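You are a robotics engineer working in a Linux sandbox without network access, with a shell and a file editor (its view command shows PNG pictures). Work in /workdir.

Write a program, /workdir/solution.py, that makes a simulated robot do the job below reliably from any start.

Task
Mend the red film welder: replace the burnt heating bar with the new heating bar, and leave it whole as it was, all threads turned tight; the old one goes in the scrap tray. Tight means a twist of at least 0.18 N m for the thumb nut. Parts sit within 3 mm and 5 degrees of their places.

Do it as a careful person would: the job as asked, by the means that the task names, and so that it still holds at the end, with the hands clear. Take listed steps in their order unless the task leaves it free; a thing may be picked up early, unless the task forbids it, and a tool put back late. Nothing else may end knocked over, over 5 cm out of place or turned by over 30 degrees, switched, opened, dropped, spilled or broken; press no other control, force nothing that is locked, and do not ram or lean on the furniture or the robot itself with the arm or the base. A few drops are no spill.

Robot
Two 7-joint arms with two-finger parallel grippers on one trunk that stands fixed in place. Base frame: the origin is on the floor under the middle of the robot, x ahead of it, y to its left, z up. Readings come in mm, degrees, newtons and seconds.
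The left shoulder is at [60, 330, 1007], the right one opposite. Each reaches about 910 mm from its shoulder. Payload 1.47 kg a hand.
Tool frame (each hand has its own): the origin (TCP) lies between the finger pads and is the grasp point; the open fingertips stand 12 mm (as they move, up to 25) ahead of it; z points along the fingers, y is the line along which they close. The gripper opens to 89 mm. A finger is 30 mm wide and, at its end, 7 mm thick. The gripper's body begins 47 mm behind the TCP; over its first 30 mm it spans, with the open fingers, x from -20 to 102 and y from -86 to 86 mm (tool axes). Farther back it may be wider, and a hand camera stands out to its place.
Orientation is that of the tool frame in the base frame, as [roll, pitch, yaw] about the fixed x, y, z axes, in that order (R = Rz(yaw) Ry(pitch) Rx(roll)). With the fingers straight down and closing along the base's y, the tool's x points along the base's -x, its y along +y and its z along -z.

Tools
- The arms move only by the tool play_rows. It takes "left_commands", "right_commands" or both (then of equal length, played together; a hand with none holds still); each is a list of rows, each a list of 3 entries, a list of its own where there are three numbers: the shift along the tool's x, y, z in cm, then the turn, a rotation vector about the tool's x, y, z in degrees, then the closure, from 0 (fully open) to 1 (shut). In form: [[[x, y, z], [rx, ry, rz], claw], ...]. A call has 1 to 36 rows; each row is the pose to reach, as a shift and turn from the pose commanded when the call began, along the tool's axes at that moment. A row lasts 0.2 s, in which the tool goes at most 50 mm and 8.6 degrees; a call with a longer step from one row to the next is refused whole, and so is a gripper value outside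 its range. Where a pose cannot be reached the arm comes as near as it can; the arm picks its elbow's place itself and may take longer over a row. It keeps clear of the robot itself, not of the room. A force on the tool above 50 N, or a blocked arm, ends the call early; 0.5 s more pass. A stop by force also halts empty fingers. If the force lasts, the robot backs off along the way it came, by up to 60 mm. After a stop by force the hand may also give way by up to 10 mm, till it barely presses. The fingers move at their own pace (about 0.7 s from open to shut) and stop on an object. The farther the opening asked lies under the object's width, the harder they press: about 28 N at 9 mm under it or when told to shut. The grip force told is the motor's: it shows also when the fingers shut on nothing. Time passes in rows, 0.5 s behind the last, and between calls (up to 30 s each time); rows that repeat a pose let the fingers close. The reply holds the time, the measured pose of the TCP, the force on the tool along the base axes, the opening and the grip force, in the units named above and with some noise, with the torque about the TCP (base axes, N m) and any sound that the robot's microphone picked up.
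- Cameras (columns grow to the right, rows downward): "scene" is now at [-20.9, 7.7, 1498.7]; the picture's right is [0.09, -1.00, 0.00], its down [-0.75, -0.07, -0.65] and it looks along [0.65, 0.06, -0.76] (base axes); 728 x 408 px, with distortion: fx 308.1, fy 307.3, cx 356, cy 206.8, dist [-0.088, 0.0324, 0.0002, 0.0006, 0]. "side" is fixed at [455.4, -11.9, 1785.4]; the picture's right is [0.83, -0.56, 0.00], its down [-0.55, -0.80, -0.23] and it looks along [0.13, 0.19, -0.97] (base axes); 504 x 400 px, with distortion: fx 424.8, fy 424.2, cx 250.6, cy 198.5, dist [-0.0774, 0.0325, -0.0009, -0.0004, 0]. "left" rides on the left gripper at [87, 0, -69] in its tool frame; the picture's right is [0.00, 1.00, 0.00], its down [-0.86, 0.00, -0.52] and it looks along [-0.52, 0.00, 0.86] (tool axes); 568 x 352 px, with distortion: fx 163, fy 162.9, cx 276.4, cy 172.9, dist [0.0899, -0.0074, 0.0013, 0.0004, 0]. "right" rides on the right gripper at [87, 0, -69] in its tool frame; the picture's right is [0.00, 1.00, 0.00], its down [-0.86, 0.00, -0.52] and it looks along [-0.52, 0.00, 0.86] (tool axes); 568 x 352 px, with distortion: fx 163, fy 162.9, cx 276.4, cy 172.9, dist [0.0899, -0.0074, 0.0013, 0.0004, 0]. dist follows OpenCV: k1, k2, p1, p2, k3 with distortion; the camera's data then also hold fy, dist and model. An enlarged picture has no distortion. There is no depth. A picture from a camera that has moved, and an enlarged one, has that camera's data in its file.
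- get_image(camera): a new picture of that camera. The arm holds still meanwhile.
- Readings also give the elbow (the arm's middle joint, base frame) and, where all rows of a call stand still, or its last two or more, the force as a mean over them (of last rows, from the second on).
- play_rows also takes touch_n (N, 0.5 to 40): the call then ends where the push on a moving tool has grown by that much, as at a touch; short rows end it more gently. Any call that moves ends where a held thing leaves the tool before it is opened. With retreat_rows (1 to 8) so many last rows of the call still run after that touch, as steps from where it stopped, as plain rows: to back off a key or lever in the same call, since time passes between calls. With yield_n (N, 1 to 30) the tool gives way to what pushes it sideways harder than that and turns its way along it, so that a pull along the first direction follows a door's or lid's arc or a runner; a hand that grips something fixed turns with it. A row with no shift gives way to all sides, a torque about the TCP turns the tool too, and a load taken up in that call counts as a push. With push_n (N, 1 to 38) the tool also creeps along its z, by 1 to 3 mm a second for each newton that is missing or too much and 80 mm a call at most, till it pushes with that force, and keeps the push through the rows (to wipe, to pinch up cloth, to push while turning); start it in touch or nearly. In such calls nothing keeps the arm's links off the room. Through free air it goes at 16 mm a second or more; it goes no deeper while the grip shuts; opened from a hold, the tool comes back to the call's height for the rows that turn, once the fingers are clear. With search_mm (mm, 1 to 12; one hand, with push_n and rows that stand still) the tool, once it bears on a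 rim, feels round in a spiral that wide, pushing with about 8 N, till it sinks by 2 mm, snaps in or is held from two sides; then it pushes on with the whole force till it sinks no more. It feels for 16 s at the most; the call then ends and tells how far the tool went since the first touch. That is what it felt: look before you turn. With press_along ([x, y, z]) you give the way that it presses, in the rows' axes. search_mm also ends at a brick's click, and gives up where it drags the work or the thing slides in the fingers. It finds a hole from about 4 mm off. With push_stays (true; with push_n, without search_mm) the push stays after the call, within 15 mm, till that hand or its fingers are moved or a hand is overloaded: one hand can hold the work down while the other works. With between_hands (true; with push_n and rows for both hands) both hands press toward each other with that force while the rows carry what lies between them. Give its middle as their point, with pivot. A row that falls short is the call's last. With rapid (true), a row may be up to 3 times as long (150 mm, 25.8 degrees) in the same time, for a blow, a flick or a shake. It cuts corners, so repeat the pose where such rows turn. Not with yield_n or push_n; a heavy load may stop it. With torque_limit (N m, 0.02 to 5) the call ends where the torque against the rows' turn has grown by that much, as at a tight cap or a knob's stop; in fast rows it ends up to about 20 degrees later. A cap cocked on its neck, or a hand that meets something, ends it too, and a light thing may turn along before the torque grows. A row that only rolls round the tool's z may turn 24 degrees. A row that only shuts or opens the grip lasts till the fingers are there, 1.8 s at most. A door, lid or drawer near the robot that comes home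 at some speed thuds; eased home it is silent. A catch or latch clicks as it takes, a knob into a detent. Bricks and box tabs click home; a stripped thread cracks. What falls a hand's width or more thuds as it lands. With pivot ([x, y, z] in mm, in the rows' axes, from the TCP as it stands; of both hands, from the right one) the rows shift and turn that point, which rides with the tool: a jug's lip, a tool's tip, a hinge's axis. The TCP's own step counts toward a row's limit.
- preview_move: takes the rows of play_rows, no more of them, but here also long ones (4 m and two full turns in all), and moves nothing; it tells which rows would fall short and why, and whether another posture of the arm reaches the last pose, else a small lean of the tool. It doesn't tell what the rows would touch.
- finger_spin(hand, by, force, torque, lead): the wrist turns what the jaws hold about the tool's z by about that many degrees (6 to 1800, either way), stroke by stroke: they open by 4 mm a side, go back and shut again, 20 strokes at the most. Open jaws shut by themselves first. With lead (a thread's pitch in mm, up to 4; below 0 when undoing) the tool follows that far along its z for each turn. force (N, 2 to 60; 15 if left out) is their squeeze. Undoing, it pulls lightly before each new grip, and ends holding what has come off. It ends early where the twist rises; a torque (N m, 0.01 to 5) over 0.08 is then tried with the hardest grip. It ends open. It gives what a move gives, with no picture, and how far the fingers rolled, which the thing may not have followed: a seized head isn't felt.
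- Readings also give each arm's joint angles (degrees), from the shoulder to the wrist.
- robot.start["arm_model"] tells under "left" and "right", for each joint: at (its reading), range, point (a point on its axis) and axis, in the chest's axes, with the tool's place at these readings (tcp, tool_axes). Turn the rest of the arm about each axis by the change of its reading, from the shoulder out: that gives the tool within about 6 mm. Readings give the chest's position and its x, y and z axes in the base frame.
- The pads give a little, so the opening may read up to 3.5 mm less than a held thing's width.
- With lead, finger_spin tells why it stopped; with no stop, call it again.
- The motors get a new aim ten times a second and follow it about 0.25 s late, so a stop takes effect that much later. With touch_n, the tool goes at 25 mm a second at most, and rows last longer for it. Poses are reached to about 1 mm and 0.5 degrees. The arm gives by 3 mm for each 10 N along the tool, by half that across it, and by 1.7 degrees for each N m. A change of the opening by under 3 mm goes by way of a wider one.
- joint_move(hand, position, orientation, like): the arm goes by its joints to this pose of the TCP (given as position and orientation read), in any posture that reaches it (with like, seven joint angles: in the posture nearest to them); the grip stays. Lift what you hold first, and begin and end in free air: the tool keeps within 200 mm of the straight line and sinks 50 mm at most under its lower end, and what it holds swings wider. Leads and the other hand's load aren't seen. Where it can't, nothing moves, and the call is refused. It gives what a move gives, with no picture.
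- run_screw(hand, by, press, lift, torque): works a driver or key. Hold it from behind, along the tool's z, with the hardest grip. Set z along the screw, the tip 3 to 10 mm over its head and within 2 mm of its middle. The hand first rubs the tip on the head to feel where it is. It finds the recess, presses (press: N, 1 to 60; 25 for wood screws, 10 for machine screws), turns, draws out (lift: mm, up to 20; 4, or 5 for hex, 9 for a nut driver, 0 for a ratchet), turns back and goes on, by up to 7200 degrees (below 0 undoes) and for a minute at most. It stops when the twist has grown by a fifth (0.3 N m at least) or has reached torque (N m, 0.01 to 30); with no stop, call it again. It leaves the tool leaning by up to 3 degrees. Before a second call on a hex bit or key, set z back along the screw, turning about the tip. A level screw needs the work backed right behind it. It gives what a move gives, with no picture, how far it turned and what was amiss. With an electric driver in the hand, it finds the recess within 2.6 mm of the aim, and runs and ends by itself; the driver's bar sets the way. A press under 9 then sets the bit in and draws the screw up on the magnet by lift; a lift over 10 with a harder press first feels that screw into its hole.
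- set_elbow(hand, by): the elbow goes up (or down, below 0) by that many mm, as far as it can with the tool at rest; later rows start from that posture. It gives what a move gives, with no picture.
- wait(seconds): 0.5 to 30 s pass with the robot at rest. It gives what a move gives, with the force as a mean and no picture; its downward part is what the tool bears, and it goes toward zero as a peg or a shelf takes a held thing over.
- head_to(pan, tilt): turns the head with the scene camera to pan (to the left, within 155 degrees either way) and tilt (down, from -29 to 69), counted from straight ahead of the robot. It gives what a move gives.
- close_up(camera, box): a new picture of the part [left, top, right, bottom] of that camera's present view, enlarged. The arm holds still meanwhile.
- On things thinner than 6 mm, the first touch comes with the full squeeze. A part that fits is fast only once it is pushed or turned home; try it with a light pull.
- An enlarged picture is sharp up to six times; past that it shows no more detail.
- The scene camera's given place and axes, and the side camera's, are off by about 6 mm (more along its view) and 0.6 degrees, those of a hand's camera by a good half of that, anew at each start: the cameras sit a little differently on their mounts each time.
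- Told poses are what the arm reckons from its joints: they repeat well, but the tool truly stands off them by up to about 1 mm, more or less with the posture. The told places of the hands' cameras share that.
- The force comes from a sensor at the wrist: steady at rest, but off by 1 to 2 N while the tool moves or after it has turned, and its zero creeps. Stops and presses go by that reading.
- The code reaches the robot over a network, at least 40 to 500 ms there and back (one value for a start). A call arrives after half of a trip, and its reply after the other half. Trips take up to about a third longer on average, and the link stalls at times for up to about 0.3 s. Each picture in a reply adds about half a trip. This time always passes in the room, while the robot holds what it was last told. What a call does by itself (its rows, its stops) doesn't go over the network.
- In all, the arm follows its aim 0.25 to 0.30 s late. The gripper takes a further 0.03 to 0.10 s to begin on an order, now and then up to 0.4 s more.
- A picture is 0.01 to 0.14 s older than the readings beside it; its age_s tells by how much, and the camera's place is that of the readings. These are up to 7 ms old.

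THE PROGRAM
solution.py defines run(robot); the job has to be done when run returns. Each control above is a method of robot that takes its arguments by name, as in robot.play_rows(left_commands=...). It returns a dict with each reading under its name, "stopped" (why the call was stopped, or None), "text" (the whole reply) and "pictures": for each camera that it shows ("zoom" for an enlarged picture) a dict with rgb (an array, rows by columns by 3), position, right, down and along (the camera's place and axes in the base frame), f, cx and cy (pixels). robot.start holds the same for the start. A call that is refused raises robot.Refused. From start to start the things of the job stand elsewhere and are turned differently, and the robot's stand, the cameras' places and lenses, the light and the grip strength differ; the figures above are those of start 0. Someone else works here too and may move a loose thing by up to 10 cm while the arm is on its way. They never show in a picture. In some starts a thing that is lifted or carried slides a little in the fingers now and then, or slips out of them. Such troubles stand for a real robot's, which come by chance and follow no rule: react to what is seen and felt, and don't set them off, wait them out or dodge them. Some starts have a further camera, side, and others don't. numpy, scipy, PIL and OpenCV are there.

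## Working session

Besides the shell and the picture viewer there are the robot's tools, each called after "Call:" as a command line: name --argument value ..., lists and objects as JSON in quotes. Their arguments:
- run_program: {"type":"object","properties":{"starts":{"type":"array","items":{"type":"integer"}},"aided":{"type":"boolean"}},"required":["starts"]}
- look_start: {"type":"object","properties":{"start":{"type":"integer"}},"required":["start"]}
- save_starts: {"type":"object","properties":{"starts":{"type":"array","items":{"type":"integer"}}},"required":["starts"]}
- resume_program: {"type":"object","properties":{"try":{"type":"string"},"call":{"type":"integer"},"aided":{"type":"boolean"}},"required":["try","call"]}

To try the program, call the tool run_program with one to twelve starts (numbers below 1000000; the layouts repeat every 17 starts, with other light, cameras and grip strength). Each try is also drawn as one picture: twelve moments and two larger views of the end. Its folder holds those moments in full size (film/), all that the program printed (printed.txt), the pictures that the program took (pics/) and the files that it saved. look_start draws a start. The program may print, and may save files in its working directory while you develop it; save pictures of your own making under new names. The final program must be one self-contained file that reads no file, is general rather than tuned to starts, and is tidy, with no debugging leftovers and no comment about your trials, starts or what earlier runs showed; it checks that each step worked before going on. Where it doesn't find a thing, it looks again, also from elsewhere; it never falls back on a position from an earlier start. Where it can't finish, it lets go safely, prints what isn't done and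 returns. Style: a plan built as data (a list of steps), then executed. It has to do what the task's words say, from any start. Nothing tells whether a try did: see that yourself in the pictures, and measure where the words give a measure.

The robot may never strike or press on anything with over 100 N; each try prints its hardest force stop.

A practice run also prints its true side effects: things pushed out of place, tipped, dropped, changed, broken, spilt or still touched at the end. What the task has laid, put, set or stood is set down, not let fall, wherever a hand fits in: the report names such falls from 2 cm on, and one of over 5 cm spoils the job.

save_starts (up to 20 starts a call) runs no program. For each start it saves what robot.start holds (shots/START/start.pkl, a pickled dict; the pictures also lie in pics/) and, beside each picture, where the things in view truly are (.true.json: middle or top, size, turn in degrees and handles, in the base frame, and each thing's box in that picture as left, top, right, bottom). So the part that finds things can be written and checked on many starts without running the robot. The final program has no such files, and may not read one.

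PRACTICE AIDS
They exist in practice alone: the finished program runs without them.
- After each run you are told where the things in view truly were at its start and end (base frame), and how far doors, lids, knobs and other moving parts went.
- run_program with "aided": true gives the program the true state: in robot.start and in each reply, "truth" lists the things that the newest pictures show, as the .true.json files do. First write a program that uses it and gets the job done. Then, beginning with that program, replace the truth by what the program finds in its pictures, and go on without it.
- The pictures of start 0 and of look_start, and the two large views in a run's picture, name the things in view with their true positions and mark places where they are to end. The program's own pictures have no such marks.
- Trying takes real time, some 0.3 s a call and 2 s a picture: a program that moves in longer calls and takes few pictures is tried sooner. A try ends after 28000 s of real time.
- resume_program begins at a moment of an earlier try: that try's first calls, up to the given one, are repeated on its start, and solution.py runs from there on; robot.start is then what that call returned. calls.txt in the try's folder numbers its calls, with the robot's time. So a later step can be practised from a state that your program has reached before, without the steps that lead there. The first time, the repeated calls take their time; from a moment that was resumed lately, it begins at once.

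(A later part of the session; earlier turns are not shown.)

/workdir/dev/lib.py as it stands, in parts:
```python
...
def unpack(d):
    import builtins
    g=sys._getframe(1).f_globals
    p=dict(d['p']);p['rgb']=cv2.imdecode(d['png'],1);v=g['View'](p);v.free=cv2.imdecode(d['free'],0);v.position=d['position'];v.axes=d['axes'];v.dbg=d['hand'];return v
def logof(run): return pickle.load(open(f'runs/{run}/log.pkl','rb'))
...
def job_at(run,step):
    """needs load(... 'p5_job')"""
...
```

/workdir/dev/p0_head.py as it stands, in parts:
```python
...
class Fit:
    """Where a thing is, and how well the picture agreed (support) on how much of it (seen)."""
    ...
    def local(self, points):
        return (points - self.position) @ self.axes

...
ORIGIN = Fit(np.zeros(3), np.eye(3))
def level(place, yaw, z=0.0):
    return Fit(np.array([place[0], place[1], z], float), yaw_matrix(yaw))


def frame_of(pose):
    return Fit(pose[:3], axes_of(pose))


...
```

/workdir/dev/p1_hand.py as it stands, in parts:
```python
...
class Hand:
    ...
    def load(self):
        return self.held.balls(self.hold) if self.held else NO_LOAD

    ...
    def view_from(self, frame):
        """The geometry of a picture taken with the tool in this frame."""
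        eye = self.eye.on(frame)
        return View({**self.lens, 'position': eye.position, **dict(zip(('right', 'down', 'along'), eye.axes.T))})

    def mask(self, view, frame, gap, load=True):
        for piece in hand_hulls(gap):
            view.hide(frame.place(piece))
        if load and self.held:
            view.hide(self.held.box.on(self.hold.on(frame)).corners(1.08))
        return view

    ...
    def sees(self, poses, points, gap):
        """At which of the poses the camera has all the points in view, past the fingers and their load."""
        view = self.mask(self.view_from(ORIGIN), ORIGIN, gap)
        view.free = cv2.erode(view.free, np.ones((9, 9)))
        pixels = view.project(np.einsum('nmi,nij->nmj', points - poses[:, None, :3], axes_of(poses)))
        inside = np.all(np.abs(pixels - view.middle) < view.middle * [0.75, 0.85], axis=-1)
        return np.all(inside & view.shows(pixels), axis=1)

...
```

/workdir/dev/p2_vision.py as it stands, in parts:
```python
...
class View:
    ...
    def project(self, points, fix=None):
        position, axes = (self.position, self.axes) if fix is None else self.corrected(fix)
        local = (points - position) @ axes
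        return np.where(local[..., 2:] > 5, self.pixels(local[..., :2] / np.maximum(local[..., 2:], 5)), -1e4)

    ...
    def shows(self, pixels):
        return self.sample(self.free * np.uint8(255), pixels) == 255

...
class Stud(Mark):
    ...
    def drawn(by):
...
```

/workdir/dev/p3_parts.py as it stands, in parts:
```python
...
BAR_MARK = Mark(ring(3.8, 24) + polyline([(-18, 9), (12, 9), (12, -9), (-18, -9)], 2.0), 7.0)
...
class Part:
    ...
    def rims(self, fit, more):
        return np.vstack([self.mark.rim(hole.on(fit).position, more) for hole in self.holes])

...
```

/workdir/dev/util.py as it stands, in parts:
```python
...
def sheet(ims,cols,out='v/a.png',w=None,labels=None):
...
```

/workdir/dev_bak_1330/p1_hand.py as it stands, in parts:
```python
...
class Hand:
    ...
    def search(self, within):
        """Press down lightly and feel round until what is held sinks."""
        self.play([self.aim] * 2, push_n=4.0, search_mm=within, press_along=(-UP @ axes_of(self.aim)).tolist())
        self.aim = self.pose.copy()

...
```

```bash
cd /workdir; awk '/STEP 6/{on=1} on' runs/035_start105/trace.txt | sed 's/  */ /g' | grep -A4 "> measure_lying \[left" | grep "find" | cut -c1-200 | head -12; cat dev/lib.py | head -60; sed -n 1,140p dev/p3_parts.py
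```

```text
 509.3 #40 find [., ., Fit([ 677.9 -268.06 758. ] y-88.9 t0.0 s0.00/0.00), 12] -> Fit([ 677.83 -266.76 759.18] y-88.8 t0.0 s0.99/1.00) 
 509.3 #41 find [., ., Fit([674.25 -78.09 758. ] y91.1 t0.0 s0.00/0.00), 12] -> Fit([674.16 -89.19 759.93] y91.3 t0.0 s0.60/0.81) 
 509.3 > refind [new heating bar]
 544.1 #46 find [., ., Fit([ 678.48 -267.44 758. ] y-88.8 t0.0 s0.00/0.00), 12] -> Fit([ 677.88 -267.28 758.04] y-88.8 t0.0 s0.99/1.00) 
 544.1 #47 find [., ., Fit([674.59 -77.48 758. ] y91.2 t0.0 s0.00/0.00), 12] -> Fit([674.15 -88.77 759.03] y91.1 t0.0 s0.60/0.81) 
 544.1 > refind [new heating bar]
 582.1 #52 find [., ., Fit([ 678.42 -267.56 758. ] y-88.9 t0.0 s0.00/0.00), 12] -> Fit([ 678.35 -268.04 757.67] y-88.9 t0.0 s0.99/1.00) 
 582.1 #53 find [., ., Fit([674.75 -77.59 758. ] y91.1 t0.0 s0.00/0.00), 12] -> Fit([674.33 -77.02 757.29] y91.2 t0.0 s0.99/0.49) 
 582.1 > refind [new heating bar]
 623.4 #58 find [., ., Fit([ 678.56 -267.42 758. ] y-88.8 t0.0 s0.00/0.00), 12] -> Fit([ 677.97 -266.96 758.64] y-88.8 t0.0 s0.99/1.00) 
 623.4 #59 find [., ., Fit([674.64 -77.46 758. ] y91.2 t0.0 s0.00/0.00), 12] -> Fit([674.45 -88.62 758.94] y91.2 t0.0 s0.60/0.81) 
 623.4 > refind [new heating bar]
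import sys;sys.path.insert(0,'.')
from dev.util import *
import json,time
def load(*parts):
    g=sys._getframe(1).f_globals
    for p in parts: exec(compile(open(f'dev/{p}.py').read(),f'dev/{p}.py','exec'),g)
def truth_of(s):
    T={}
    for f in glob.glob(f'shots/{s%17}/pics/*.true.json')+glob.glob(f'shots/{s%17+17}/pics/*.true.json'):
        for t in json.load(open(f))['things']:
            if 'centre' in t: T[t['name']]=t
    return T
def unpack(d):
    import builtins
    g=sys._getframe(1).f_globals
    p=dict(d['p']);p['rgb']=cv2.imdecode(d['png'],1);v=g['View'](p);v.free=cv2.imdecode(d['free'],0);v.position=d['position'];v.axes=d['axes'];v.dbg=d['hand'];return v
def logof(run): return pickle.load(open(f'runs/{run}/log.pkl','rb'))
def drawn(v,outline=None,fits=(),crop=None,scale=1,mask=True):
    im=v.rgb.copy()
    if mask: im[v.free==0]=im[v.free==0]*0.6+np.array([0,0,60])
    im=cv2.resize(im,None,fx=scale,fy=scale,interpolation=cv2.INTER_CUBIC)
    for f,c in zip(fits,[(0,255,0),(255,0,255),(0,255,255),(255,255,0)]*3):
        for p in (v.project(f.place(outline.points))+0.5)*scale-0.5:
            if abs(p).max()<5000: cv2.circle(im,(int(round(p[0])),int(round(p[1]))),1,c,-1)
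    if crop:
        c=((v.project(fits[0].position)+0.5)*scale).astype(int);r=int(crop*v.scale_at(fits[0].position)*scale)
        im=np.pad(im,((2*r,2*r),(2*r,2*r),(0,0)))[max(0,c[1]+r):c[1]+3*r,max(0,c[0]+r):c[0]+3*r]
    return im
def job_at(run,step):
    """needs load(... 'p5_job')"""
    g=sys._getframe(1).f_globals
    S=pickle.load(open(f'runs/{run}/states.pkl','rb'))[step]
    Fit,Job,Hand=g['Fit'],g['Job'],g['Hand']
    job=Job.__new__(Job);job.bench=g['Bench']();job.hands=[Hand.__new__(Hand) for _ in range(2)]
    names={p.name:p for p in job.bench.parts};names.update(left=job.hands[0],right=job.hands[1])
    def dec(x):
        if isinstance(x,list): return [dec(y) for y in x]
        if isinstance(x,tuple) and x and isinstance(x[0],str) and len(x[0])==1: return Fit(x[1],x[2]) if x[0]=='F' else names[x[1]] if x[0]=='N' else {dec(k):dec(v) for k,v in x[1]}
        return x
    for o,s in zip([job,job.bench]+job.hands+job.bench.parts,S['objects']): vars(o).update(dec(s))
    for h in job.hands: h.lens['rgb']=np.zeros((352,568,3),np.uint8)
    return job
def topmap(b,marks=()):
    im=np.full((520,1100,3),255,np.uint8);c=b.board
    px=lambda p:(c.local(p)[...,:2]*[1,-1]+[550,260]).astype(np.int32)
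    for box in b.boxes()[1:]: cv2.polylines(im,[cv2.convexHull(px(box.corners()))],True,(0,0,0) if box.top<850 else (255,0,0),1)
    for m in marks: cv2.arrowedLine(im,tuple(map(int,px(m[0]))),tuple(map(int,px(m[1]))),(0,0,255),2)
    return im


# ---------------------------------------------------------------- the things

BOARD_TOP, TABLE_TOP = 740.0, 730.0
BED_TOP, SLEEVE_TOP, STUD_TOP = 784.0, 799.7, 811.0
TRAY_FLOOR, TRAY_RIM, RAIL_TOP = 744.0, 765.0, 750.0
HOLE_X, PITCH, THREAD_TRAVEL = 95.0, 1.0, 6.0
COLLAR_RADIUS, COLLAR_HEIGHT = 6.9, 4.0

# Shapes in frames that lie on the floor; the welder's is midway between its studs, with x away from the hinge.
TABLE = block(4000, 4000, 0, TABLE_TOP)
SLAB = block(884, 344, 0, BOARD_TOP)
BOARD = block(880, 340, BOARD_TOP - 1, BOARD_TOP)
OVER_BOARD = block(880, 340, 0, 2000)
TRAY = block(260, 85, BOARD_TOP, TRAY_RIM)
TRAY_SHELL = ([block(260, 85, BOARD_TOP, TRAY_FLOOR)] + [block(260, 3, BOARD_TOP, TRAY_RIM, y=y) for y in (-41, 41)]
              + [block(3, 85, BOARD_TOP, TRAY_RIM, x=x) for x in (-128.5, 128.5)])
RAILS = [block(190, 10, BOARD_TOP, RAIL_TOP, y=y) for y in (-55, 55)]
WELDER_BASE = block(298, 74, 747, BED_TOP, x=-30)
WELDER_STACK = block(224, 28, BED_TOP, 798)
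STACK_WITH_NUTS = block(224, 28, BED_TOP, 814)
STUDS = [block(6, 6, BED_TOP, STUD_TOP, x=x) for x in (-HOLE_X, HOLE_X)]
WELDER_HINGE = block(32, 44, 780, 831, x=-162)
ARM_FRAME = Fit(np.array([-162.0, 0.0, 825.0]), Rotation.from_euler('y', -112, degrees=True).as_matrix())
WELDER_ARM = block(270, 34, -10, 12, x=130).on(ARM_FRAME)
ARM_PAD = block(160, 20, -22, -10, x=162).on(ARM_FRAME)
ARM_HANDLE = block(70, 30, 12, 24, x=228).on(ARM_FRAME)
WELDER_LEVER = [WELDER_ARM, ARM_PAD, ARM_HANDLE]
UNDER_ARM = block(130, 40, TABLE_TOP, BED_TOP, x=-215)

NUT_MARK = Mark(polyline([14 * unit(30 * k)[:2] for k in range(13)], 1.8) + ring(3.3, 24, 1.3), 14.0, (0, 10, 20))
BAR_MARK = Mark(ring(3.8, 24) + polyline([(-18, 9), (12, 9), (12, -9), (-18, -9)], 2.0), 7.0)
COVER_MARK = Mark(ring(3.8, 24) + polyline([(-18, 13), (17, 13), (17, -13), (-18, -13)], 2.5), 8.0)
BED_END = (polyline([(-22, 15), (15, 15)], 3.0) + polyline([(15, 15), (15, -15)], 1.2)
           + polyline([(15, -15), (-22, -15)], 3.0)).on(level((0, 0), 0, BED_TOP - STUD_TOP))
STUD_IN_BED = Stud(BED_END, 3.0, thread=STUD_TOP - SLEEVE_TOP)
STUD_IN_BAR = replace(STUD_IN_BED, covers=(block(214, 18, BED_TOP - STUD_TOP, 792 - STUD_TOP, x=-HOLE_X),))
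STUD_IN_COVER = replace(STUD_IN_BED, outline=COVER_MARK.outline.on(level((0, 0), 0, 800 - STUD_TOP)), firm=False,
                        allowance=0.07)


@dataclass(eq=False)
class Part:
    """A loose part. It lies on the 'welder' or the 'bench', in a 'hand' or is 'lost'.

    Its frame lies in the face that is up. That is its underside if it is inverted: a nut then shows its collar,
    and a bar lacks the colour that its top has at paint_at from the middle. It is askew unless it lies flat.
    """
    name: str
    size: tuple
    mark: Mark
    contrast: tuple
    seat: np.ndarray
    paint_at: float = None
    lies: str = 'welder'
    fit: Fit = None
    inverted: bool = False
    askew: bool = False

    @property
    def is_nut(self):
        return self.mark is NUT_MARK

    @property
    def is_plain(self):
        """Whether its marks show level and at a known height."""
        return not self.askew and not (self.is_nut and self.inverted)

    @property
    def is_on_edge(self):
        return self.fit.tilt > 70

    @property
    def middle(self):
        return self.fit.place(self.box.centre)

    @property
    def holes(self):
        return [level((0, 0), 0)] if self.is_nut else [level((HOLE_X, 0), 0), level((-HOLE_X, 0), 180)]

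    @property
    def turns(self):
        """The turns about its upright that make no difference."""
        return [yaw_matrix(turn) for turn in range(0, 360 if self.is_nut else 1, 30)]

    @property
    def outline(self):
        if self.is_nut:
            return self.mark.outline
        return sum((self.mark.outline.on(hole) for hole in self.holes), rectangle(*self.size[:2], 6.0))

    @property
    def wire(self):
        length, width, height = self.size
        underside = level((0, 0), 0, -height)
        if self.is_nut:
            corners, hole = [length / 2 * unit(angle)[:2] for angle in range(0, 360, 30)], ring(3.1, 14)
            return prism(corners, height - COLLAR_HEIGHT, hole, (hole + ring(COLLAR_RADIUS, 16)).on(underside))
        first, second = (ring(3.55, 14).on(hole) for hole in self.holes)
        corners = np.array([(1, 1), (-1, 1), (-1, -1), (1, -1)]) * [length / 2, width / 2]
        return prism(corners, height, first + second, (first + second).on(underside))

    @property
    def box(self):
        return block(*self.size[:2], -self.size[2], 0)

    @property
    def bottom(self):
        return self.fit.place(self.wire.points)[:, 2].min()

    def likeness(self, rgb):
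        """How much each pixel looks like its bare metal. The burnt bar is dark, the new one light."""
        if self.is_nut:
            return brassiness(rgb)
        light = np.log(rgb.mean(axis=-1) + 8)
        return greyness(rgb) * ramp((light - np.median(light)) * sum(self.contrast), -0.35, -0.1)

    def rims(self, fit, more):
        return np.vstack([self.mark.rim(hole.on(fit).position, more) for hole in self.holes])

    def balls(self, fit):
        length, width, height = self.size
        centres = [(x, 0, -height / 2) for x in np.linspace(-1, 1, 1 if self.is_nut else 13) * (length - width) / 2]
        return np.column_stack([fit.place(centres), np.full(len(centres), width / 2 + 1)])

    def hold(self, turn, along, lean, depth=None):
        """Where the part lies in the tool's frame when the fingertips reach so deep, or nearly to its underside."""
        depth = depth or self.size[2] - (1.8 if self.is_nut else 0.8)
        to_corner = (FINGER_HALF_WIDTH - 0.3 * abs(lean)) * math.sin(math.radians(abs(lean)))
        pose = pose_with([-0.3 * lean, 0, TIP], along * unit(turn) + UP * (to_corner - depth), turn, lean)
        return ORIGIN.within(frame_of(pose))

    def holds(self, fit):
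        """The ways to hold the part at a fit, as (cost, hold). The hand may roll where there is room below."""
        leans = (0, -10, 10, -20, 20, 30) + (-30,) * (fit.tilt > 20)
        if self.is_nut:
            return [(2 * abs(along) + 1.5 * abs(lean), self.hold(15, along, lean))
                    for lean in leans for along in ((0, -7, 7) if abs(lean) < 20 else (0,))]
        hollow = fit.tilt > 5 or BOARD_TOP + 6 < fit.position[2] - self.size[2] < BED_TOP - 6
```

```bash
cd /workdir; ./py <<'E'
from dev.lib import *
load('p0_head','p2_vision','p1_hand','p3_parts','p4_bench','p5_job')
L=logof('035_start105')
ims=[]
for k in (52,53):
    name,t,args,r=L[k]
    v=unpack(args[1]); f=Fit(r[1],r[2])
    ims.append(drawn(v,BAR_MARK.outline,[f]))
    print(v.dbg[:3], v.rgb.shape)
sheet(ims,2,w=560)
E
grep -n "def viewpoint" -A32 dev/p4_bench.py; grep -n "def hand_hulls" -A22 dev/p*.py
```

```text
('left', array([ 653.36, -167.17,  819.05,  -92.43,   29.85,    6.6 ]), 59.8) (351, 568, 3)
('left', array([ 653.69, -166.8 ,  819.01,  -92.43,   29.84,    6.64]), 59.8) (351, 568, 3)
397:    def viewpoint(self, hand, points, wish, gap, room=12.0):
398-        """A pose near the wished one from which the hand sees the points: off the lever, any load over the board."""
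399-        shifts, turns = (0, -20, 20, -40, 40, -70, 70, -110, 110, -160, 160), (0, -20, 20, -45, 45)
400-        changes = np.array(list(itertools.product(shifts, shifts, (0, 25, 60, 110), turns, (0, 15))), float)
401-        costs = np.linalg.norm(changes * [1, 1, 1.3, 1.2, 2.5], axis=1)
402-        poses = wish + np.column_stack([changes[:, :3] @ yaw_matrix(wish[3]).T, changes[:, 3:], np.zeros(len(changes))])
403-        if hand.held:
404-            costs += 4 * np.maximum(0, 30 - self.inside_board(poses[:, :3]))
405-        boxes, lever = self.boxes(), [box.on(self.welder) for box in WELDER_LEVER]
406-        for batch in np.array_split(np.argsort(costs, kind='stable'), 12):
407-            batch = batch[(hand.spare_reach(poses[batch]) > 5) & hand.sees(poses[batch], points, gap)]
408-            if len(batch):
409-                batch = batch[hand.clearance(poses[batch], boxes, gap) > room]
410-            if len(batch):
411-                crowding = np.maximum(0, 30 - hand.clearance(poses[batch], lever, gap))
412-                return poses[batch[np.argmin(costs[batch] + 4 * crowding)]]
413-        raise NoView(f'the {hand.name} hand cannot get a view')
dev/p2_vision.py:10:def hand_hulls(gap):
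dev/p2_vision.py-11-    """Corner points (tool frame) of the convex pieces of the hand that its own camera sees."""
dev/p2_vision.py-12-    tip, y = tip_depth(gap), gap / 2
dev/p2_vision.py-13-    pieces = [[(x, s * 55, z) for x in (-22, 22) for s in (-1, 1) for z in (-45, -70)]]
dev/p2_vision.py-14-    for s in (-1, 1):
dev/p2_vision.py-15-        pieces.append([(x, s * (y + out), tip + z) for x in (-16, 16)
dev/p2_vision.py-16-                       for out, z in ((0, 0.5), (8, 0.5), (9, -20), (0, -42))])
dev/p2_vision.py-17-        pieces.append([(x, s * (y + out), tip + z) for x in (-14, 14)
dev/p2_vision.py-18-                       for out, z in ((4, -16), (16, -16), (28, -36), (4, -45))])
dev/p2_vision.py-19-        pieces.append([(x, s * out, z) for x in (-14, 14)
dev/p2_vision.py-20-                       for out, z in ((y + 6, tip - 40), (y + 28, tip - 34), (y + 46, -56), (30, -70), (12, -50))])
dev/p2_vision.py-21-    return [np.array(piece, float) for piece in pieces]
dev/p2_vision.py-22-
dev/p2_vision.py-23-
dev/p2_vision.py-24-class View:
dev/p2_vision.py-25-    """A picture with its camera's geometry, corrected by a fix (mm and degrees, in the camera's axes)."""
dev/p2_vision.py-26-
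dev/p2_vision.py-27-    def __init__(self, picture, fix=np.zeros(6)):
dev/p2_vision.py-28-        self.picture, self.rgb = picture, picture['rgb']
dev/p2_vision.py-29-        self.focal = np.array([picture['f'], picture.get('fy', picture['f'])])
dev/p2_vision.py-30-        self.middle = np.array([picture['cx'], picture['cy']])
dev/p2_vision.py-31-        self.distortion = np.array(picture.get('dist', np.zeros(5)), float)
dev/p2_vision.py-32-        self.told_position = np.array(picture['position'], float)
```

View /workdir/v/a.png

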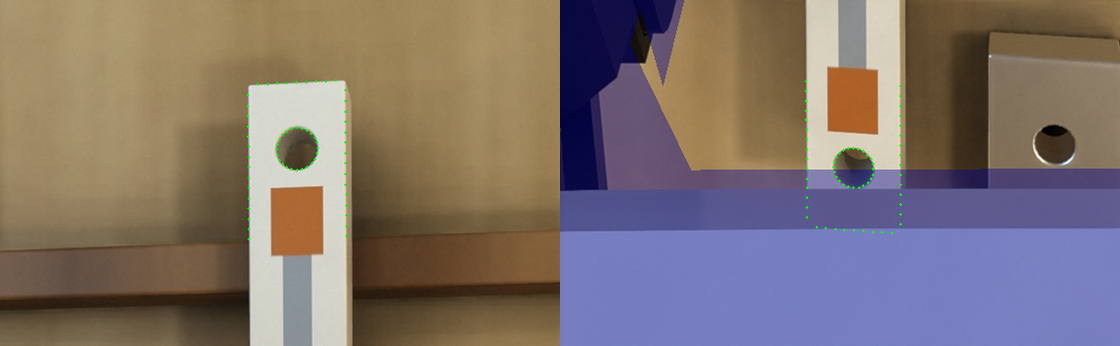

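```bash
cd /workdir; sed -n 33,110p dev/p2_vision.py; grep -n "def rim" -A6 dev/p2_vision.py; ./py <<'E'
from dev.lib import *
load('p0_head','p2_vision','p1_hand','p3_parts','p4_bench','p5_job')
job=job_at('035_start105',6)
h=job.hands[0]; bar=job.bench.new_bar
pose=np.array([ 653.69, -166.8 ,  819.01,  -92.43,   29.84,    6.64])
fit=level([676.6,-172.5],-88.9,758)
pts=bar.rims(fit,3)
view=h.mask(h.view_from(ORIGIN),ORIGIN,60.)
px=view.project(frame_of(pose).local(pts))
print(px.round(), view.shows(px), h.sees(pose[None],pts,60.))
im=np.dstack([(view.free>0).astype(np.uint8)*200]*3)
for p in px: cv2.circle(im,tuple(map(int,p)),2,(255,0,0),-1)
sheet([im],1,w=800)
E
```

```text
        self.told_axes = np.column_stack([picture['right'], picture['down'], picture['along']])
        self.position, self.axes = self.corrected(fix)
        self.free = np.ones(self.rgb.shape[:2], np.uint8)
        self._tones = None

    def hide(self, corners):
        """Leave out what lies behind a convex thing."""
        local = (corners - self.position) @ self.axes
        pixels = self.pixels(local[:, :2] / np.maximum(local[:, 2:], 5))
        cv2.fillConvexPoly(self.free, cv2.convexHull(np.clip(pixels, -2e4, 2e4).astype(np.int32)), 0)

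    def keep(self, corners):
        """Leave out all but a convex thing."""
        free, self.free = self.free, np.ones_like(self.free)
        self.hide(corners)
        self.free = free * (1 - self.free)

    def box_round(self, points):
        """The part of the picture that holds the points, for a close-up."""
        size = np.array(self.rgb.shape[1::-1])
        pixels = np.clip(self.project(points), 0, size)
        low, high = pixels.min(axis=0), pixels.max(axis=0)
        half = size / 2 * np.clip(((high - low + 4) / size).max(), 1 / 6, 1)
        middle = np.clip((low + high) / 2, half, size - half)
        return [int(value) for value in np.round([*(middle - half), *(middle + half)])]

    def corrected(self, fix):
        return (self.told_position + self.told_axes @ fix[:3],
                self.told_axes @ Rotation.from_rotvec(fix[3:], degrees=True).as_matrix())

    @property
    def tones(self):
        """The picture on a scale on which an edge counts about alike in light and in shade."""
        if self._tones is None:
            self._tones = np.log(cv2.GaussianBlur(self.rgb.astype(np.float32), (0, 0), 0.8) + 40)
        return self._tones

    def pixels(self, slopes):
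        x, y = slopes[..., 0], slopes[..., 1]
        k1, k2, p1, p2, k3 = self.distortion
        r2 = np.minimum(x * x + y * y, 6.0)
        radial = 1 + r2 * (k1 + r2 * (k2 + r2 * k3))
        bent = np.stack([x * radial + 2 * p1 * x * y + p2 * (r2 + 2 * x * x),
                         y * radial + p1 * (r2 + 2 * y * y) + 2 * p2 * x * y], axis=-1)
        return bent * self.focal + self.middle

    def project(self, points, fix=None):
        position, axes = (self.position, self.axes) if fix is None else self.corrected(fix)
        local = (points - position) @ axes
        return np.where(local[..., 2:] > 5, self.pixels(local[..., :2] / np.maximum(local[..., 2:], 5)), -1e4)

    def sample(self, image, pixels):
        pixels = np.asarray(pixels, np.float32)
        grid = pixels if pixels.ndim == 3 else pixels[None]
        values = cv2.remap(image, grid[..., 0], grid[..., 1], cv2.INTER_LINEAR)
        return values if pixels.ndim == 3 else values[0]

    def shows(self, pixels):
        return self.sample(self.free * np.uint8(255), pixels) == 255

    def scale_at(self, point):
        """Pixels for each mm, square to the line of sight."""
        return self.focal[0] / max(20.0, (point - self.position) @ self.axes[:, 2])


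class Map:
    """A view redrawn as seen from straight above a level plane (or square to any plane)."""

    def __init__(self, view, centre, half_size, grain, axes=np.eye(3)):
        self.centre, self.grain, self.axes = centre, grain, axes
        count = np.ceil(np.broadcast_to(half_size, 2) / grain).astype(int)
        self.origin = centre - axes[:, :2] @ (count * grain)
        cells = np.stack(np.meshgrid(np.arange(2 * count[0] + 1), np.arange(2 * count[1] + 1)), axis=-1)
        self.points = self.place(cells)
        pixels = view.project(self.points)
        blur = 0.4 * grain * view.scale_at(centre)
        self.tones = view.sample(cv2.GaussianBlur(view.tones, (0, 0), blur) if blur > 0.6 else view.tones, pixels)
        self.rgb = np.exp(self.tones) - 40
400:    def rim(self, place, more=0.0):
401-        return np.array([place + (self.radius + more) * unit(angle) for angle in range(0, 360, 60)])
402-
403-
404-@dataclass
405-class Stud(Mark):
406-    """The top of a bare stud. The outline is that of the ground it stands in, which may be firm or loose.
[[250. 109.]
 [255. 118.]
 [264. 118.]
 [269. 109.]
 [265. 100.]
 [255. 100.]
 [250. 301.]
 [255. 311.]
 [265. 312.]
 [270. 303.]
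 [265. 293.]
 [255. 292.]] [ True  True  True  True  True  True  True  True  True  True  True  True] [ True]
```

View /workdir/v/a.png

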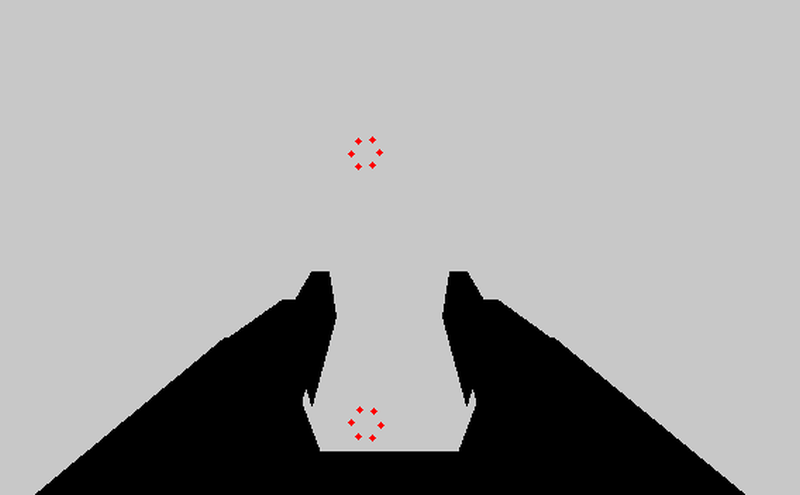

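```bash
cd /workdir; ./py <<'E'
import re,glob,numpy as np
pat=re.compile(r' c(\d+) ([lr]) n\d+ .*?\[([-\d.]+), ([-\d.]+), ([-\d.]+)\] \[([-\d., ]+)\].* J \[([-\d, ]+)\]')
deps=[];allj=[]
for f in sorted(glob.glob('runs/02[4-9]*/trace.txt')+glob.glob('runs/03[15]*/trace.txt')):
    rest={'l':None,'r':None}
    for line in open(f):
        if 'JOINT_MOVE' in line:
            h=line.split('JOINT_MOVE ')[1][0]; j=eval(line[line.rindex('['):]); rest[h]=np.round(j).astype(int); continue
        m=pat.search(line)
        if not m: continue
        h=m[2];p=np.array([float(m[k]) for k in (3,4,5)]);j=np.array(eval(m[7]))
        if abs(p[0]-300)<12 and abs(abs(p[1])-480)<12: rest[h]=j; continue
        allj.append((f[5:17],int(m[1]),h,j,p))
        if rest[h] is not None and p[0]>450:
            deps.append((f[5:17],h,rest[h],j,p)); rest[h]=None
print(len(deps))
deps.sort(key=lambda d:d[2][1])
for d in deps[:26]: print(d[0],d[1],d[2],'->',d[3],d[4].round())
print('wound departures:')
for d in deps:
    if d[3][0]>100 or d[3][1]<0: print(d[0],d[1],d[2],'->',d[3],d[4].round())
J=np.array([a[3] for a in allj]); print(np.histogram(J[:,0],bins=range(-180,181,20)))
import collections
print(collections.Counter((a[0],a[2]) for a in allj if a[3][0]>100))
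print(collections.Counter((a[0],a[2]) for a in allj if 80<a[3][0]<=100))
E
```

```text
337
025_start3/t r [  93 -100  -28  124  -53  145  -38] -> [ 38  45 -20  54  14  83  -6] [653. -27. 966.]
028_start49/ l [ 63 -80 -40 129 -46 118 -62] -> [ 48  57 -16  54  15  57  -1] [ 639. -156.  865.]
026_start3/t r [ 56 -74 -41 130 -44 113 -67] -> [ 37  45 -20  54  14  83  -6] [655. -29. 965.]
029_start65/ r [ 54 -73 -41 130 -43 111 -69] -> [ 149  -38 -120   97  -36   67   16] [ 607. -170.  897.]
035_start99/ r [ 52 -72 -41 131 -42 109 -70] -> [ 55  34 -58 119  39  49  78] [ 559. -318.  806.]
035_start103 l [ 50 -69 -41 131 -40 107 -72] -> [ 164  -59 -112   78  -55   78  -93] [632.  60. 866.]
031_start93/ l [ 47 -67 -41 131 -39 106 -74] -> [ 46  59 -10  55  18  61 -56] [ 589. -169.  818.]
029_start54/ l [ 45 -66 -41 131 -38 104 -75] -> [ 73  43 -45  97  36  56 -74] [532. -15. 805.]
031_start89/ r [ 45 -66 -41 131 -38 104 -76] -> [ 33  55 -51  47  40  91 -14] [ 719. -192.  964.]
031_start89/ r [ 45 -66 -41 132 -38 104 -75] -> [ 33  54 -51  48  40  90 -14] [ 718. -191.  966.]
035_start105 l [ 45 -66 -41 132 -38 104 -76] -> [ 38  64  -6  52  37  47 -76] [ 672. -167.  818.]
035_start106 r [ 44 -66 -41 132 -38 104 -76] -> [ 152  -72 -120   56  -62   66  -69] [ 800. -348.  814.]
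026_start3/t l [ 44 -65 -41 131 -38 104 -76] -> [ 44  61 -43  51  37  79  -9] [690.  36. 861.]
035_start106 r [ 44 -65 -41 131 -38 104 -76] -> [ 166  -62 -123   64  -49   78  -68] [ 710. -152.  850.]
035_start99/ r [ 44 -65 -41 132 -37 104 -76] -> [ 148  -64 -120   70  -54   74  -66] [ 722. -319.  815.]
028_start47/ l [ 42 -64 -40 132 -36 102 -78] -> [ 52  64 -39  53  36  73 -68] [636. -61. 813.]
031_start89/ r [ 43 -64 -41 132 -37 103 -77] -> [ 32  55 -50  47  38  90 -14] [ 719. -191.  963.]
026_start3/t l [ 41 -63 -41 132 -36 102 -78] -> [ 51   8 -66 113   5  49  13] [593. 455. 991.]
035_start107 l [ 41 -63 -40 132 -36 102 -78] -> [ 68  40 -46 102  36  53 -86] [559.  58. 806.]
029_start55/ r [ 40 -62 -40 132 -36 101 -79] -> [ 53  24 -46  93  18  70 -12] [ 603. -179.  964.]
029_start55/ r [ 40 -62 -40 132 -36 101 -79] -> [ 53  23 -46  95  18  70 -12] [ 600. -184.  964.]
029_start62/ l [ 39 -62 -40 132 -35 100 -80] -> [ 49  70 -38  45  55  62 -75] [ 678. -137.  818.]
029_start65/ r [ 41 -62 -40 132 -36 101 -79] -> [ 57  18 -39 104  13  62  -9] [ 558. -125.  934.]
031_start89/ r [ 40 -62 -40 132 -35 101 -80] -> [ 46  42 -48  76  30  76 -16] [ 669. -175.  934.]
031_start96/ l [ 40 -62 -40 132 -35 101 -80] -> [ 53  66 -31  44  30  75 -58] [ 600. -132.  816.]
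027_start3/t l [ 38 -61 -40 132 -35 100 -81] -> [ 53   7 -31 110   4  64  -3] [518. 129. 964.]
wound departures:
029_start65/ r [ 54 -73 -41 130 -43 111 -69] -> [ 149  -38 -120   97  -36   67   16] [ 607. -170.  897.]
035_start103 l [ 50 -69 -41 131 -40 107 -72] -> [ 164  -59 -112   78  -55   78  -93] [632.  60. 866.]
035_start106 r [ 44 -66 -41 132 -38 104 -76] -> [ 152  -72 -120   56  -62   66  -69] [ 800. -348.  814.]
035_start106 r [ 44 -65 -41 131 -38 104 -76] -> [ 166  -62 -123   64  -49   78  -68] [ 710. -152.  850.]
035_start99/ r [ 44 -65 -41 132 -37 104 -76] -> [ 148  -64 -120   70  -54   74  -66] [ 722. -319.  815.]
028_start44/ l [ 37 -60 -39 132 -34  99 -82] -> [ 38 -12 -33 128  -7  63   6] [474. 304. 965.]
031_start89/ r [ 38 -60 -40 132 -34 100 -81] -> [ 169  -58 -131   64  -42   75  -70] [ 710. -153.  850.]
035_start102 l [ 36 -59 -39 132 -33  98 -83] -> [ 145  -59 -132   70  -43   69  -47] [719. 410. 805.]
028_start36/ l [ 20 -50 -33 133 -24  91 -93] -> [ 15  -4 -19 122  -1  63   1] [505. 364. 965.]
035_start98/ r [ -58  -42   17  135   12   85 -135] -> [-125  -47  116   73   41   84  -21] [ 655. -152.  965.]
035_start98/ r [ -52  -40   14  135    9   84 -132] -> [-94 -42 107 100  43  71 -34] [541. -62. 908.]
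(array([   0,    3,    9,    3,    4,    3,   34,  232,  913, 3345, 5666,
       3201,  615,  153,  221,  115,  161,  222]), array([-180, -160, -140, -120, -100,  -80,  -60,  -40,  -20,    0,   20,
         40,   60,   80,  100,  120,  140,  160,  180]))
Counter({('035_start106', 'r'): 183, ('028_start40/', 'l'): 176, ('028_start49/', 'l'): 176, ('035_start103', 'l'): 98, ('035_start102', 'l'): 33, ('035_start99/', 'r'): 20, ('031_start89/', 'r'): 12, ('025_start3/t', 'r'): 8, ('029_start65/', 'r'): 3})
Counter({('028_start40/', 'l'): 51, ('028_start49/', 'l'): 43, ('028_start44/', 'l'): 42, ('031_start86/', 'r'): 7, ('026_start3/t', 'l'): 4, ('029_start54/', 'l'): 3, ('028_start37/', 'l'): 2, ('029_start52/', 'l'): 2, ('028_start47/', 'l'): 1, ('031_start89/', 'r'): 1})
```

```bash
cd /workdir; for r in 028_start40 028_start49; do echo $r; grep " l n" runs/$r/trace.txt | sed 's/  */ /g; s/ F \[.*\] T \[[^]]*\]//; s/STOP.* J/J/' | awk '{n=split($0,a,"J \\["); split(a[n],j,","); if (j[1]+0>85 && !on) {print prev2; print prev; on=1; k=0}; if (on && k++%14==0) print; if (j[1]+0<60) on=0; prev2=prev; prev=$0}' | cut -c1-140 | head -24; done; grep -n "elbow" dev/p*.py | head
```

```text
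028_start40
 507.4 c205 l n3 [512.1, 281.1, 862.0] [-179.9, -0.3, 1.4] g88.8/0 J [70, 12, -65, 129, 15, 46, -4]
 509.1 c207 l n3 [446.5, 359.8, 862.4] [179.9, 0.0, 1.2] g88.8/0 J [64, -17, -68, 142, -22, 46, 13]
 511.1 c209 l n3 [510.2, 401.1, 862.8] [179.9, 0.1, 1.1] g88.8/0 J [102, -16, -109, 128, -21, 48, 8]
 568.1 c230 l n2 [519.7, 367.0, 819.2] [180.0, 0.2, -0.2] g0.0/22 J [114, -25, -117, 128, -32, 45, 18]
 615.1 c250 l n5 [519.5, 357.9, 818.1] [-179.9, -0.1, -0.6] g0.0/23 J [115, -25, -117, 128, -33, 45, 20]
 662.0 c271 l n3 [469.5, 361.7, 873.8] [179.8, -0.2, 4.1] g88.8/0 J [73, -16, -76, 137, -20, 48, 15]
 711.8 c291 l n3 [304.4, 300.2, 902.1] [-179.8, -15.2, -27.2] g88.8/0 J [41, -75, -42, 173, -44, 65, 9]
 714.3 c293 l n3 [374.9, 352.2, 902.3] [-179.6, 0.2, -27.2] g88.8/0 J [57, -47, -56, 150, -42, 67, 3]
 722.3 c295 l n4 [519.1, 305.6, 854.0] [-179.9, -0.1, 4.4] g88.8/0 J [113, -23, -107, 127, -29, 49, 29]
 763.4 c317 l n3 [504.0, 418.6, 852.6] [179.9, -0.1, 3.6] g88.8/0 J [96, -22, -105, 129, -29, 49, 13]
 806.6 c338 l n2 [537.2, 342.4, 840.1] [-179.9, 0.2, -3.8] g0.0/22 J [115, -28, -113, 123, -35, 51, 20]
 846.9 c357 l n3 [315.8, 249.3, 879.0] [179.9, -0.1, -17.6] g88.8/0 J [63, -48, -46, 161, -37, 62, 30]
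 849.4 c359 l n3 [395.1, 285.6, 878.8] [179.9, -0.1, -17.6] g88.8/0 J [70, -36, -61, 149, -38, 57, 20]
 855.5 c361 l n3 [510.6, 269.8, 854.7] [-179.9, 0.2, -0.3] g88.8/0 J [116, -22, -106, 128, -28, 50, 28]
 899.2 c384 l n5 [519.6, 354.7, 818.8] [-180.0, 0.2, -0.4] g0.0/20 J [113, -27, -114, 128, -36, 46, 22]
 921.8 c393 l n4 [508.0, 236.5, 903.7] [-179.8, 0.3, -24.7] g88.8/0 J [114, -13, -99, 125, -16, 55, -1]
 923.9 c395 l n4 [467.8, 300.2, 929.4] [179.9, -15.2, 15.9] g88.8/0 J [56, -26, -47, 144, -37, 45, 49]
 925.9 c397 l n3 [536.7, 354.5, 902.9] [179.7, 0.3, -4.5] g88.8/0 J [109, -17, -108, 120, -20, 56, 7]
 934.7 c401 l n3 [311.1, 257.2, 878.5] [-179.9, 0.1, -16.3] g88.8/0 J [58, -47, -42, 162, -34, 61, 28]
 936.5 c403 l n3 [390.5, 296.6, 877.9] [-179.8, 0.2, -16.3] g88.8/0 J [63, -34, -56, 150, -34, 56, 17]
 942.9 c405 l n4 [514.4, 218.2, 857.1] [179.9, -0.3, -6.4] g88.8/0 J [129, -20, -113, 126, -25, 49, 26]
 989.8 c428 l n5 [520.4, 362.8, 818.9] [180.0, -0.2, -0.8] g0.0/20 J [113, -26, -116, 128, -34, 45, 20]
 1026.8 c449 l n3 [442.4, 325.4, 851.0] [179.9, -0.3, -0.7] g88.8/0 J [74, -20, -73, 144, -27, 45, 20]
 1066.5 c470 l n3 [512.0, 400.3, 871.0] [180.0, 0.0, 1.3] g88.8/0 J [99, -18, -106, 127, -22, 50, 9]
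028_start49
 909.7 c320 l n3 [641.7, 303.4, 926.8] [179.9, -0.1, -4.7] g88.8/0 J [47, 37, -58, 91, 32, 70, -22]
 917.2 c322 l n4 [533.0, 322.7, 902.5] [-179.7, 0.2, 6.4] g88.8/0 J [74, 20, -78, 121, 23, 57, -10]
 919.2 c324 l n3 [461.9, 375.5, 901.2] [179.8, -0.2, 6.7] g88.8/0 J [102, 21, -112, 136, 24, 55, -19]
 929.7 c328 l n5 [495.2, 237.7, 855.5] [-180.0, 0.0, -4.2] g88.8/0 J [79, 12, -68, 131, 16, 45, -4]
 931.8 c330 l n3 [435.3, 303.3, 854.6] [179.8, 0.1, -23.7] g88.8/0 J [71, -19, -68, 144, -24, 46, -1]
 933.9 c332 l n3 [504.6, 358.5, 855.7] [-179.7, 0.0, -4.3] g88.8/0 J [108, -13, -110, 131, -18, 46, 6]
 1007.5 c360 l n3 [512.2, 306.4, 925.1] [180.0, 0.1, 4.6] g88.8/0 J [107, 2, -104, 125, 2, 56, 6]
 1053.2 c382 l n3 [456.7, 452.3, 853.0] [179.9, 0.0, 8.8] g88.8/0 J [103, 1, -120, 138, 1, 42, -9]
 1103.0 c403 l n7 [489.0, 399.5, 822.9] [-179.9, -0.1, 92.4] g0.0/22 J [122, -10, -132, 135, -12, 39, 92]
 1150.5 c423 l n5 [488.4, 402.6, 823.0] [-180.0, 0.0, 92.5] g0.0/23 J [117, -11, -127, 135, -14, 39, 94]
 1207.0 c447 l n3 [330.4, 324.3, 902.1] [180.0, 0.0, 16.2] g88.8/0 J [132, 52, -134, 158, 37, 69, -15]
 1297.3 c484 l n3 [298.0, 273.5, 856.6] [179.8, -0.2, -13.4] g88.8/0 J [52, -49, -44, 167, -38, 59, 29]
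 1300.1 c486 l n3 [356.1, 320.0, 857.0] [179.9, -0.1, -13.5] g88.8/0 J [55, -40, -55, 158, -40, 55, 19]
 1308.2 c488 l n4 [486.1, 331.8, 853.8] [180.0, -0.1, 8.3] g88.8/0 J [98, -12, -97, 135, -17, 44, 21]
 1377.8 c512 l n12 {'touch_n': 3.0} [636.1, 331.3, 776.3] [179.8, -25.1, -76.8] g0.0/23 J [118, -64, -114, 103, -43, 48, -61]
 1426.3 c532 l n6 [601.0, 311.7, 965.2] [-179.9, 0.1, -19.9] g88.8/0 J [129, -26, -116, 99, -25, 71, -1]
 1506.4 c557 l n8 [467.6, 144.0, 904.6] [179.8, -0.2, -16.7] g88.8/0 J [119, -2, -95, 128, -2, 52, 9]
 1558.5 c580 l n5 [489.8, 421.0, 823.9] [179.8, -0.1, 91.8] g0.0/23 J [118, -11, -130, 134, -14, 39, 90]
 1620.4 c607 l n4 [477.9, 357.5, 853.2] [-179.9, 0.3, 12.0] g88.8/0 J [82, 6, -86, 137, 9, 44, 1]
 1693.8 c634 l n12 {'touch_n': 3.0} [495.5, 374.1, 787.4] [179.8, 0.3, -1.4] g0.0/23 J [111, -28, -117, 133, -39, 41, 21]
 1739.0 c654 l n3 [473.2, 317.6, 854.3] [-179.8, 0.2, 6.8] g88.8/0 J [91, -18, -88, 137, -26, 47, 28]
 1743.1 c658 l n3 [459.5, 436.8, 853.5] [-180.0, 0.0, 6.8] g88.8/0 J [75, -25, -88, 136, -34, 50, 17]
 1749.9 c660 l n2 [459.4, 436.4, 866.4] [-180.0, -0.1, 6.9] g88.8/0 J [72, -26, -84, 136, -33, 52, 17]
 1752.1 c661 l n2 [477.6, 401.8, 820.9] [-179.9, -0.1, 1.7] g0.0/22 J [93, -26, -102, 136, -37, 45, 19]
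dev/p0_head.py:86:    """With the fingers down, some way behind: from there the arm turns to a level pose with its elbow up."""
dev/p1_hand.py:149:    # From the wrist toward the elbow, from there outward, and the radius.
dev/p1_hand.py:167:        to_elbow = cosine * inward / span + 0.7 * np.sqrt(1 - cosine ** 2) * UP
dev/p1_hand.py:168:        outward = self.side * np.cross(axes[:, :, 2], to_elbow)
dev/p1_hand.py:170:        arm = wrists[:, None] + self.ARM_BALLS[:, :2] @ np.stack([to_elbow, outward], axis=1)
```

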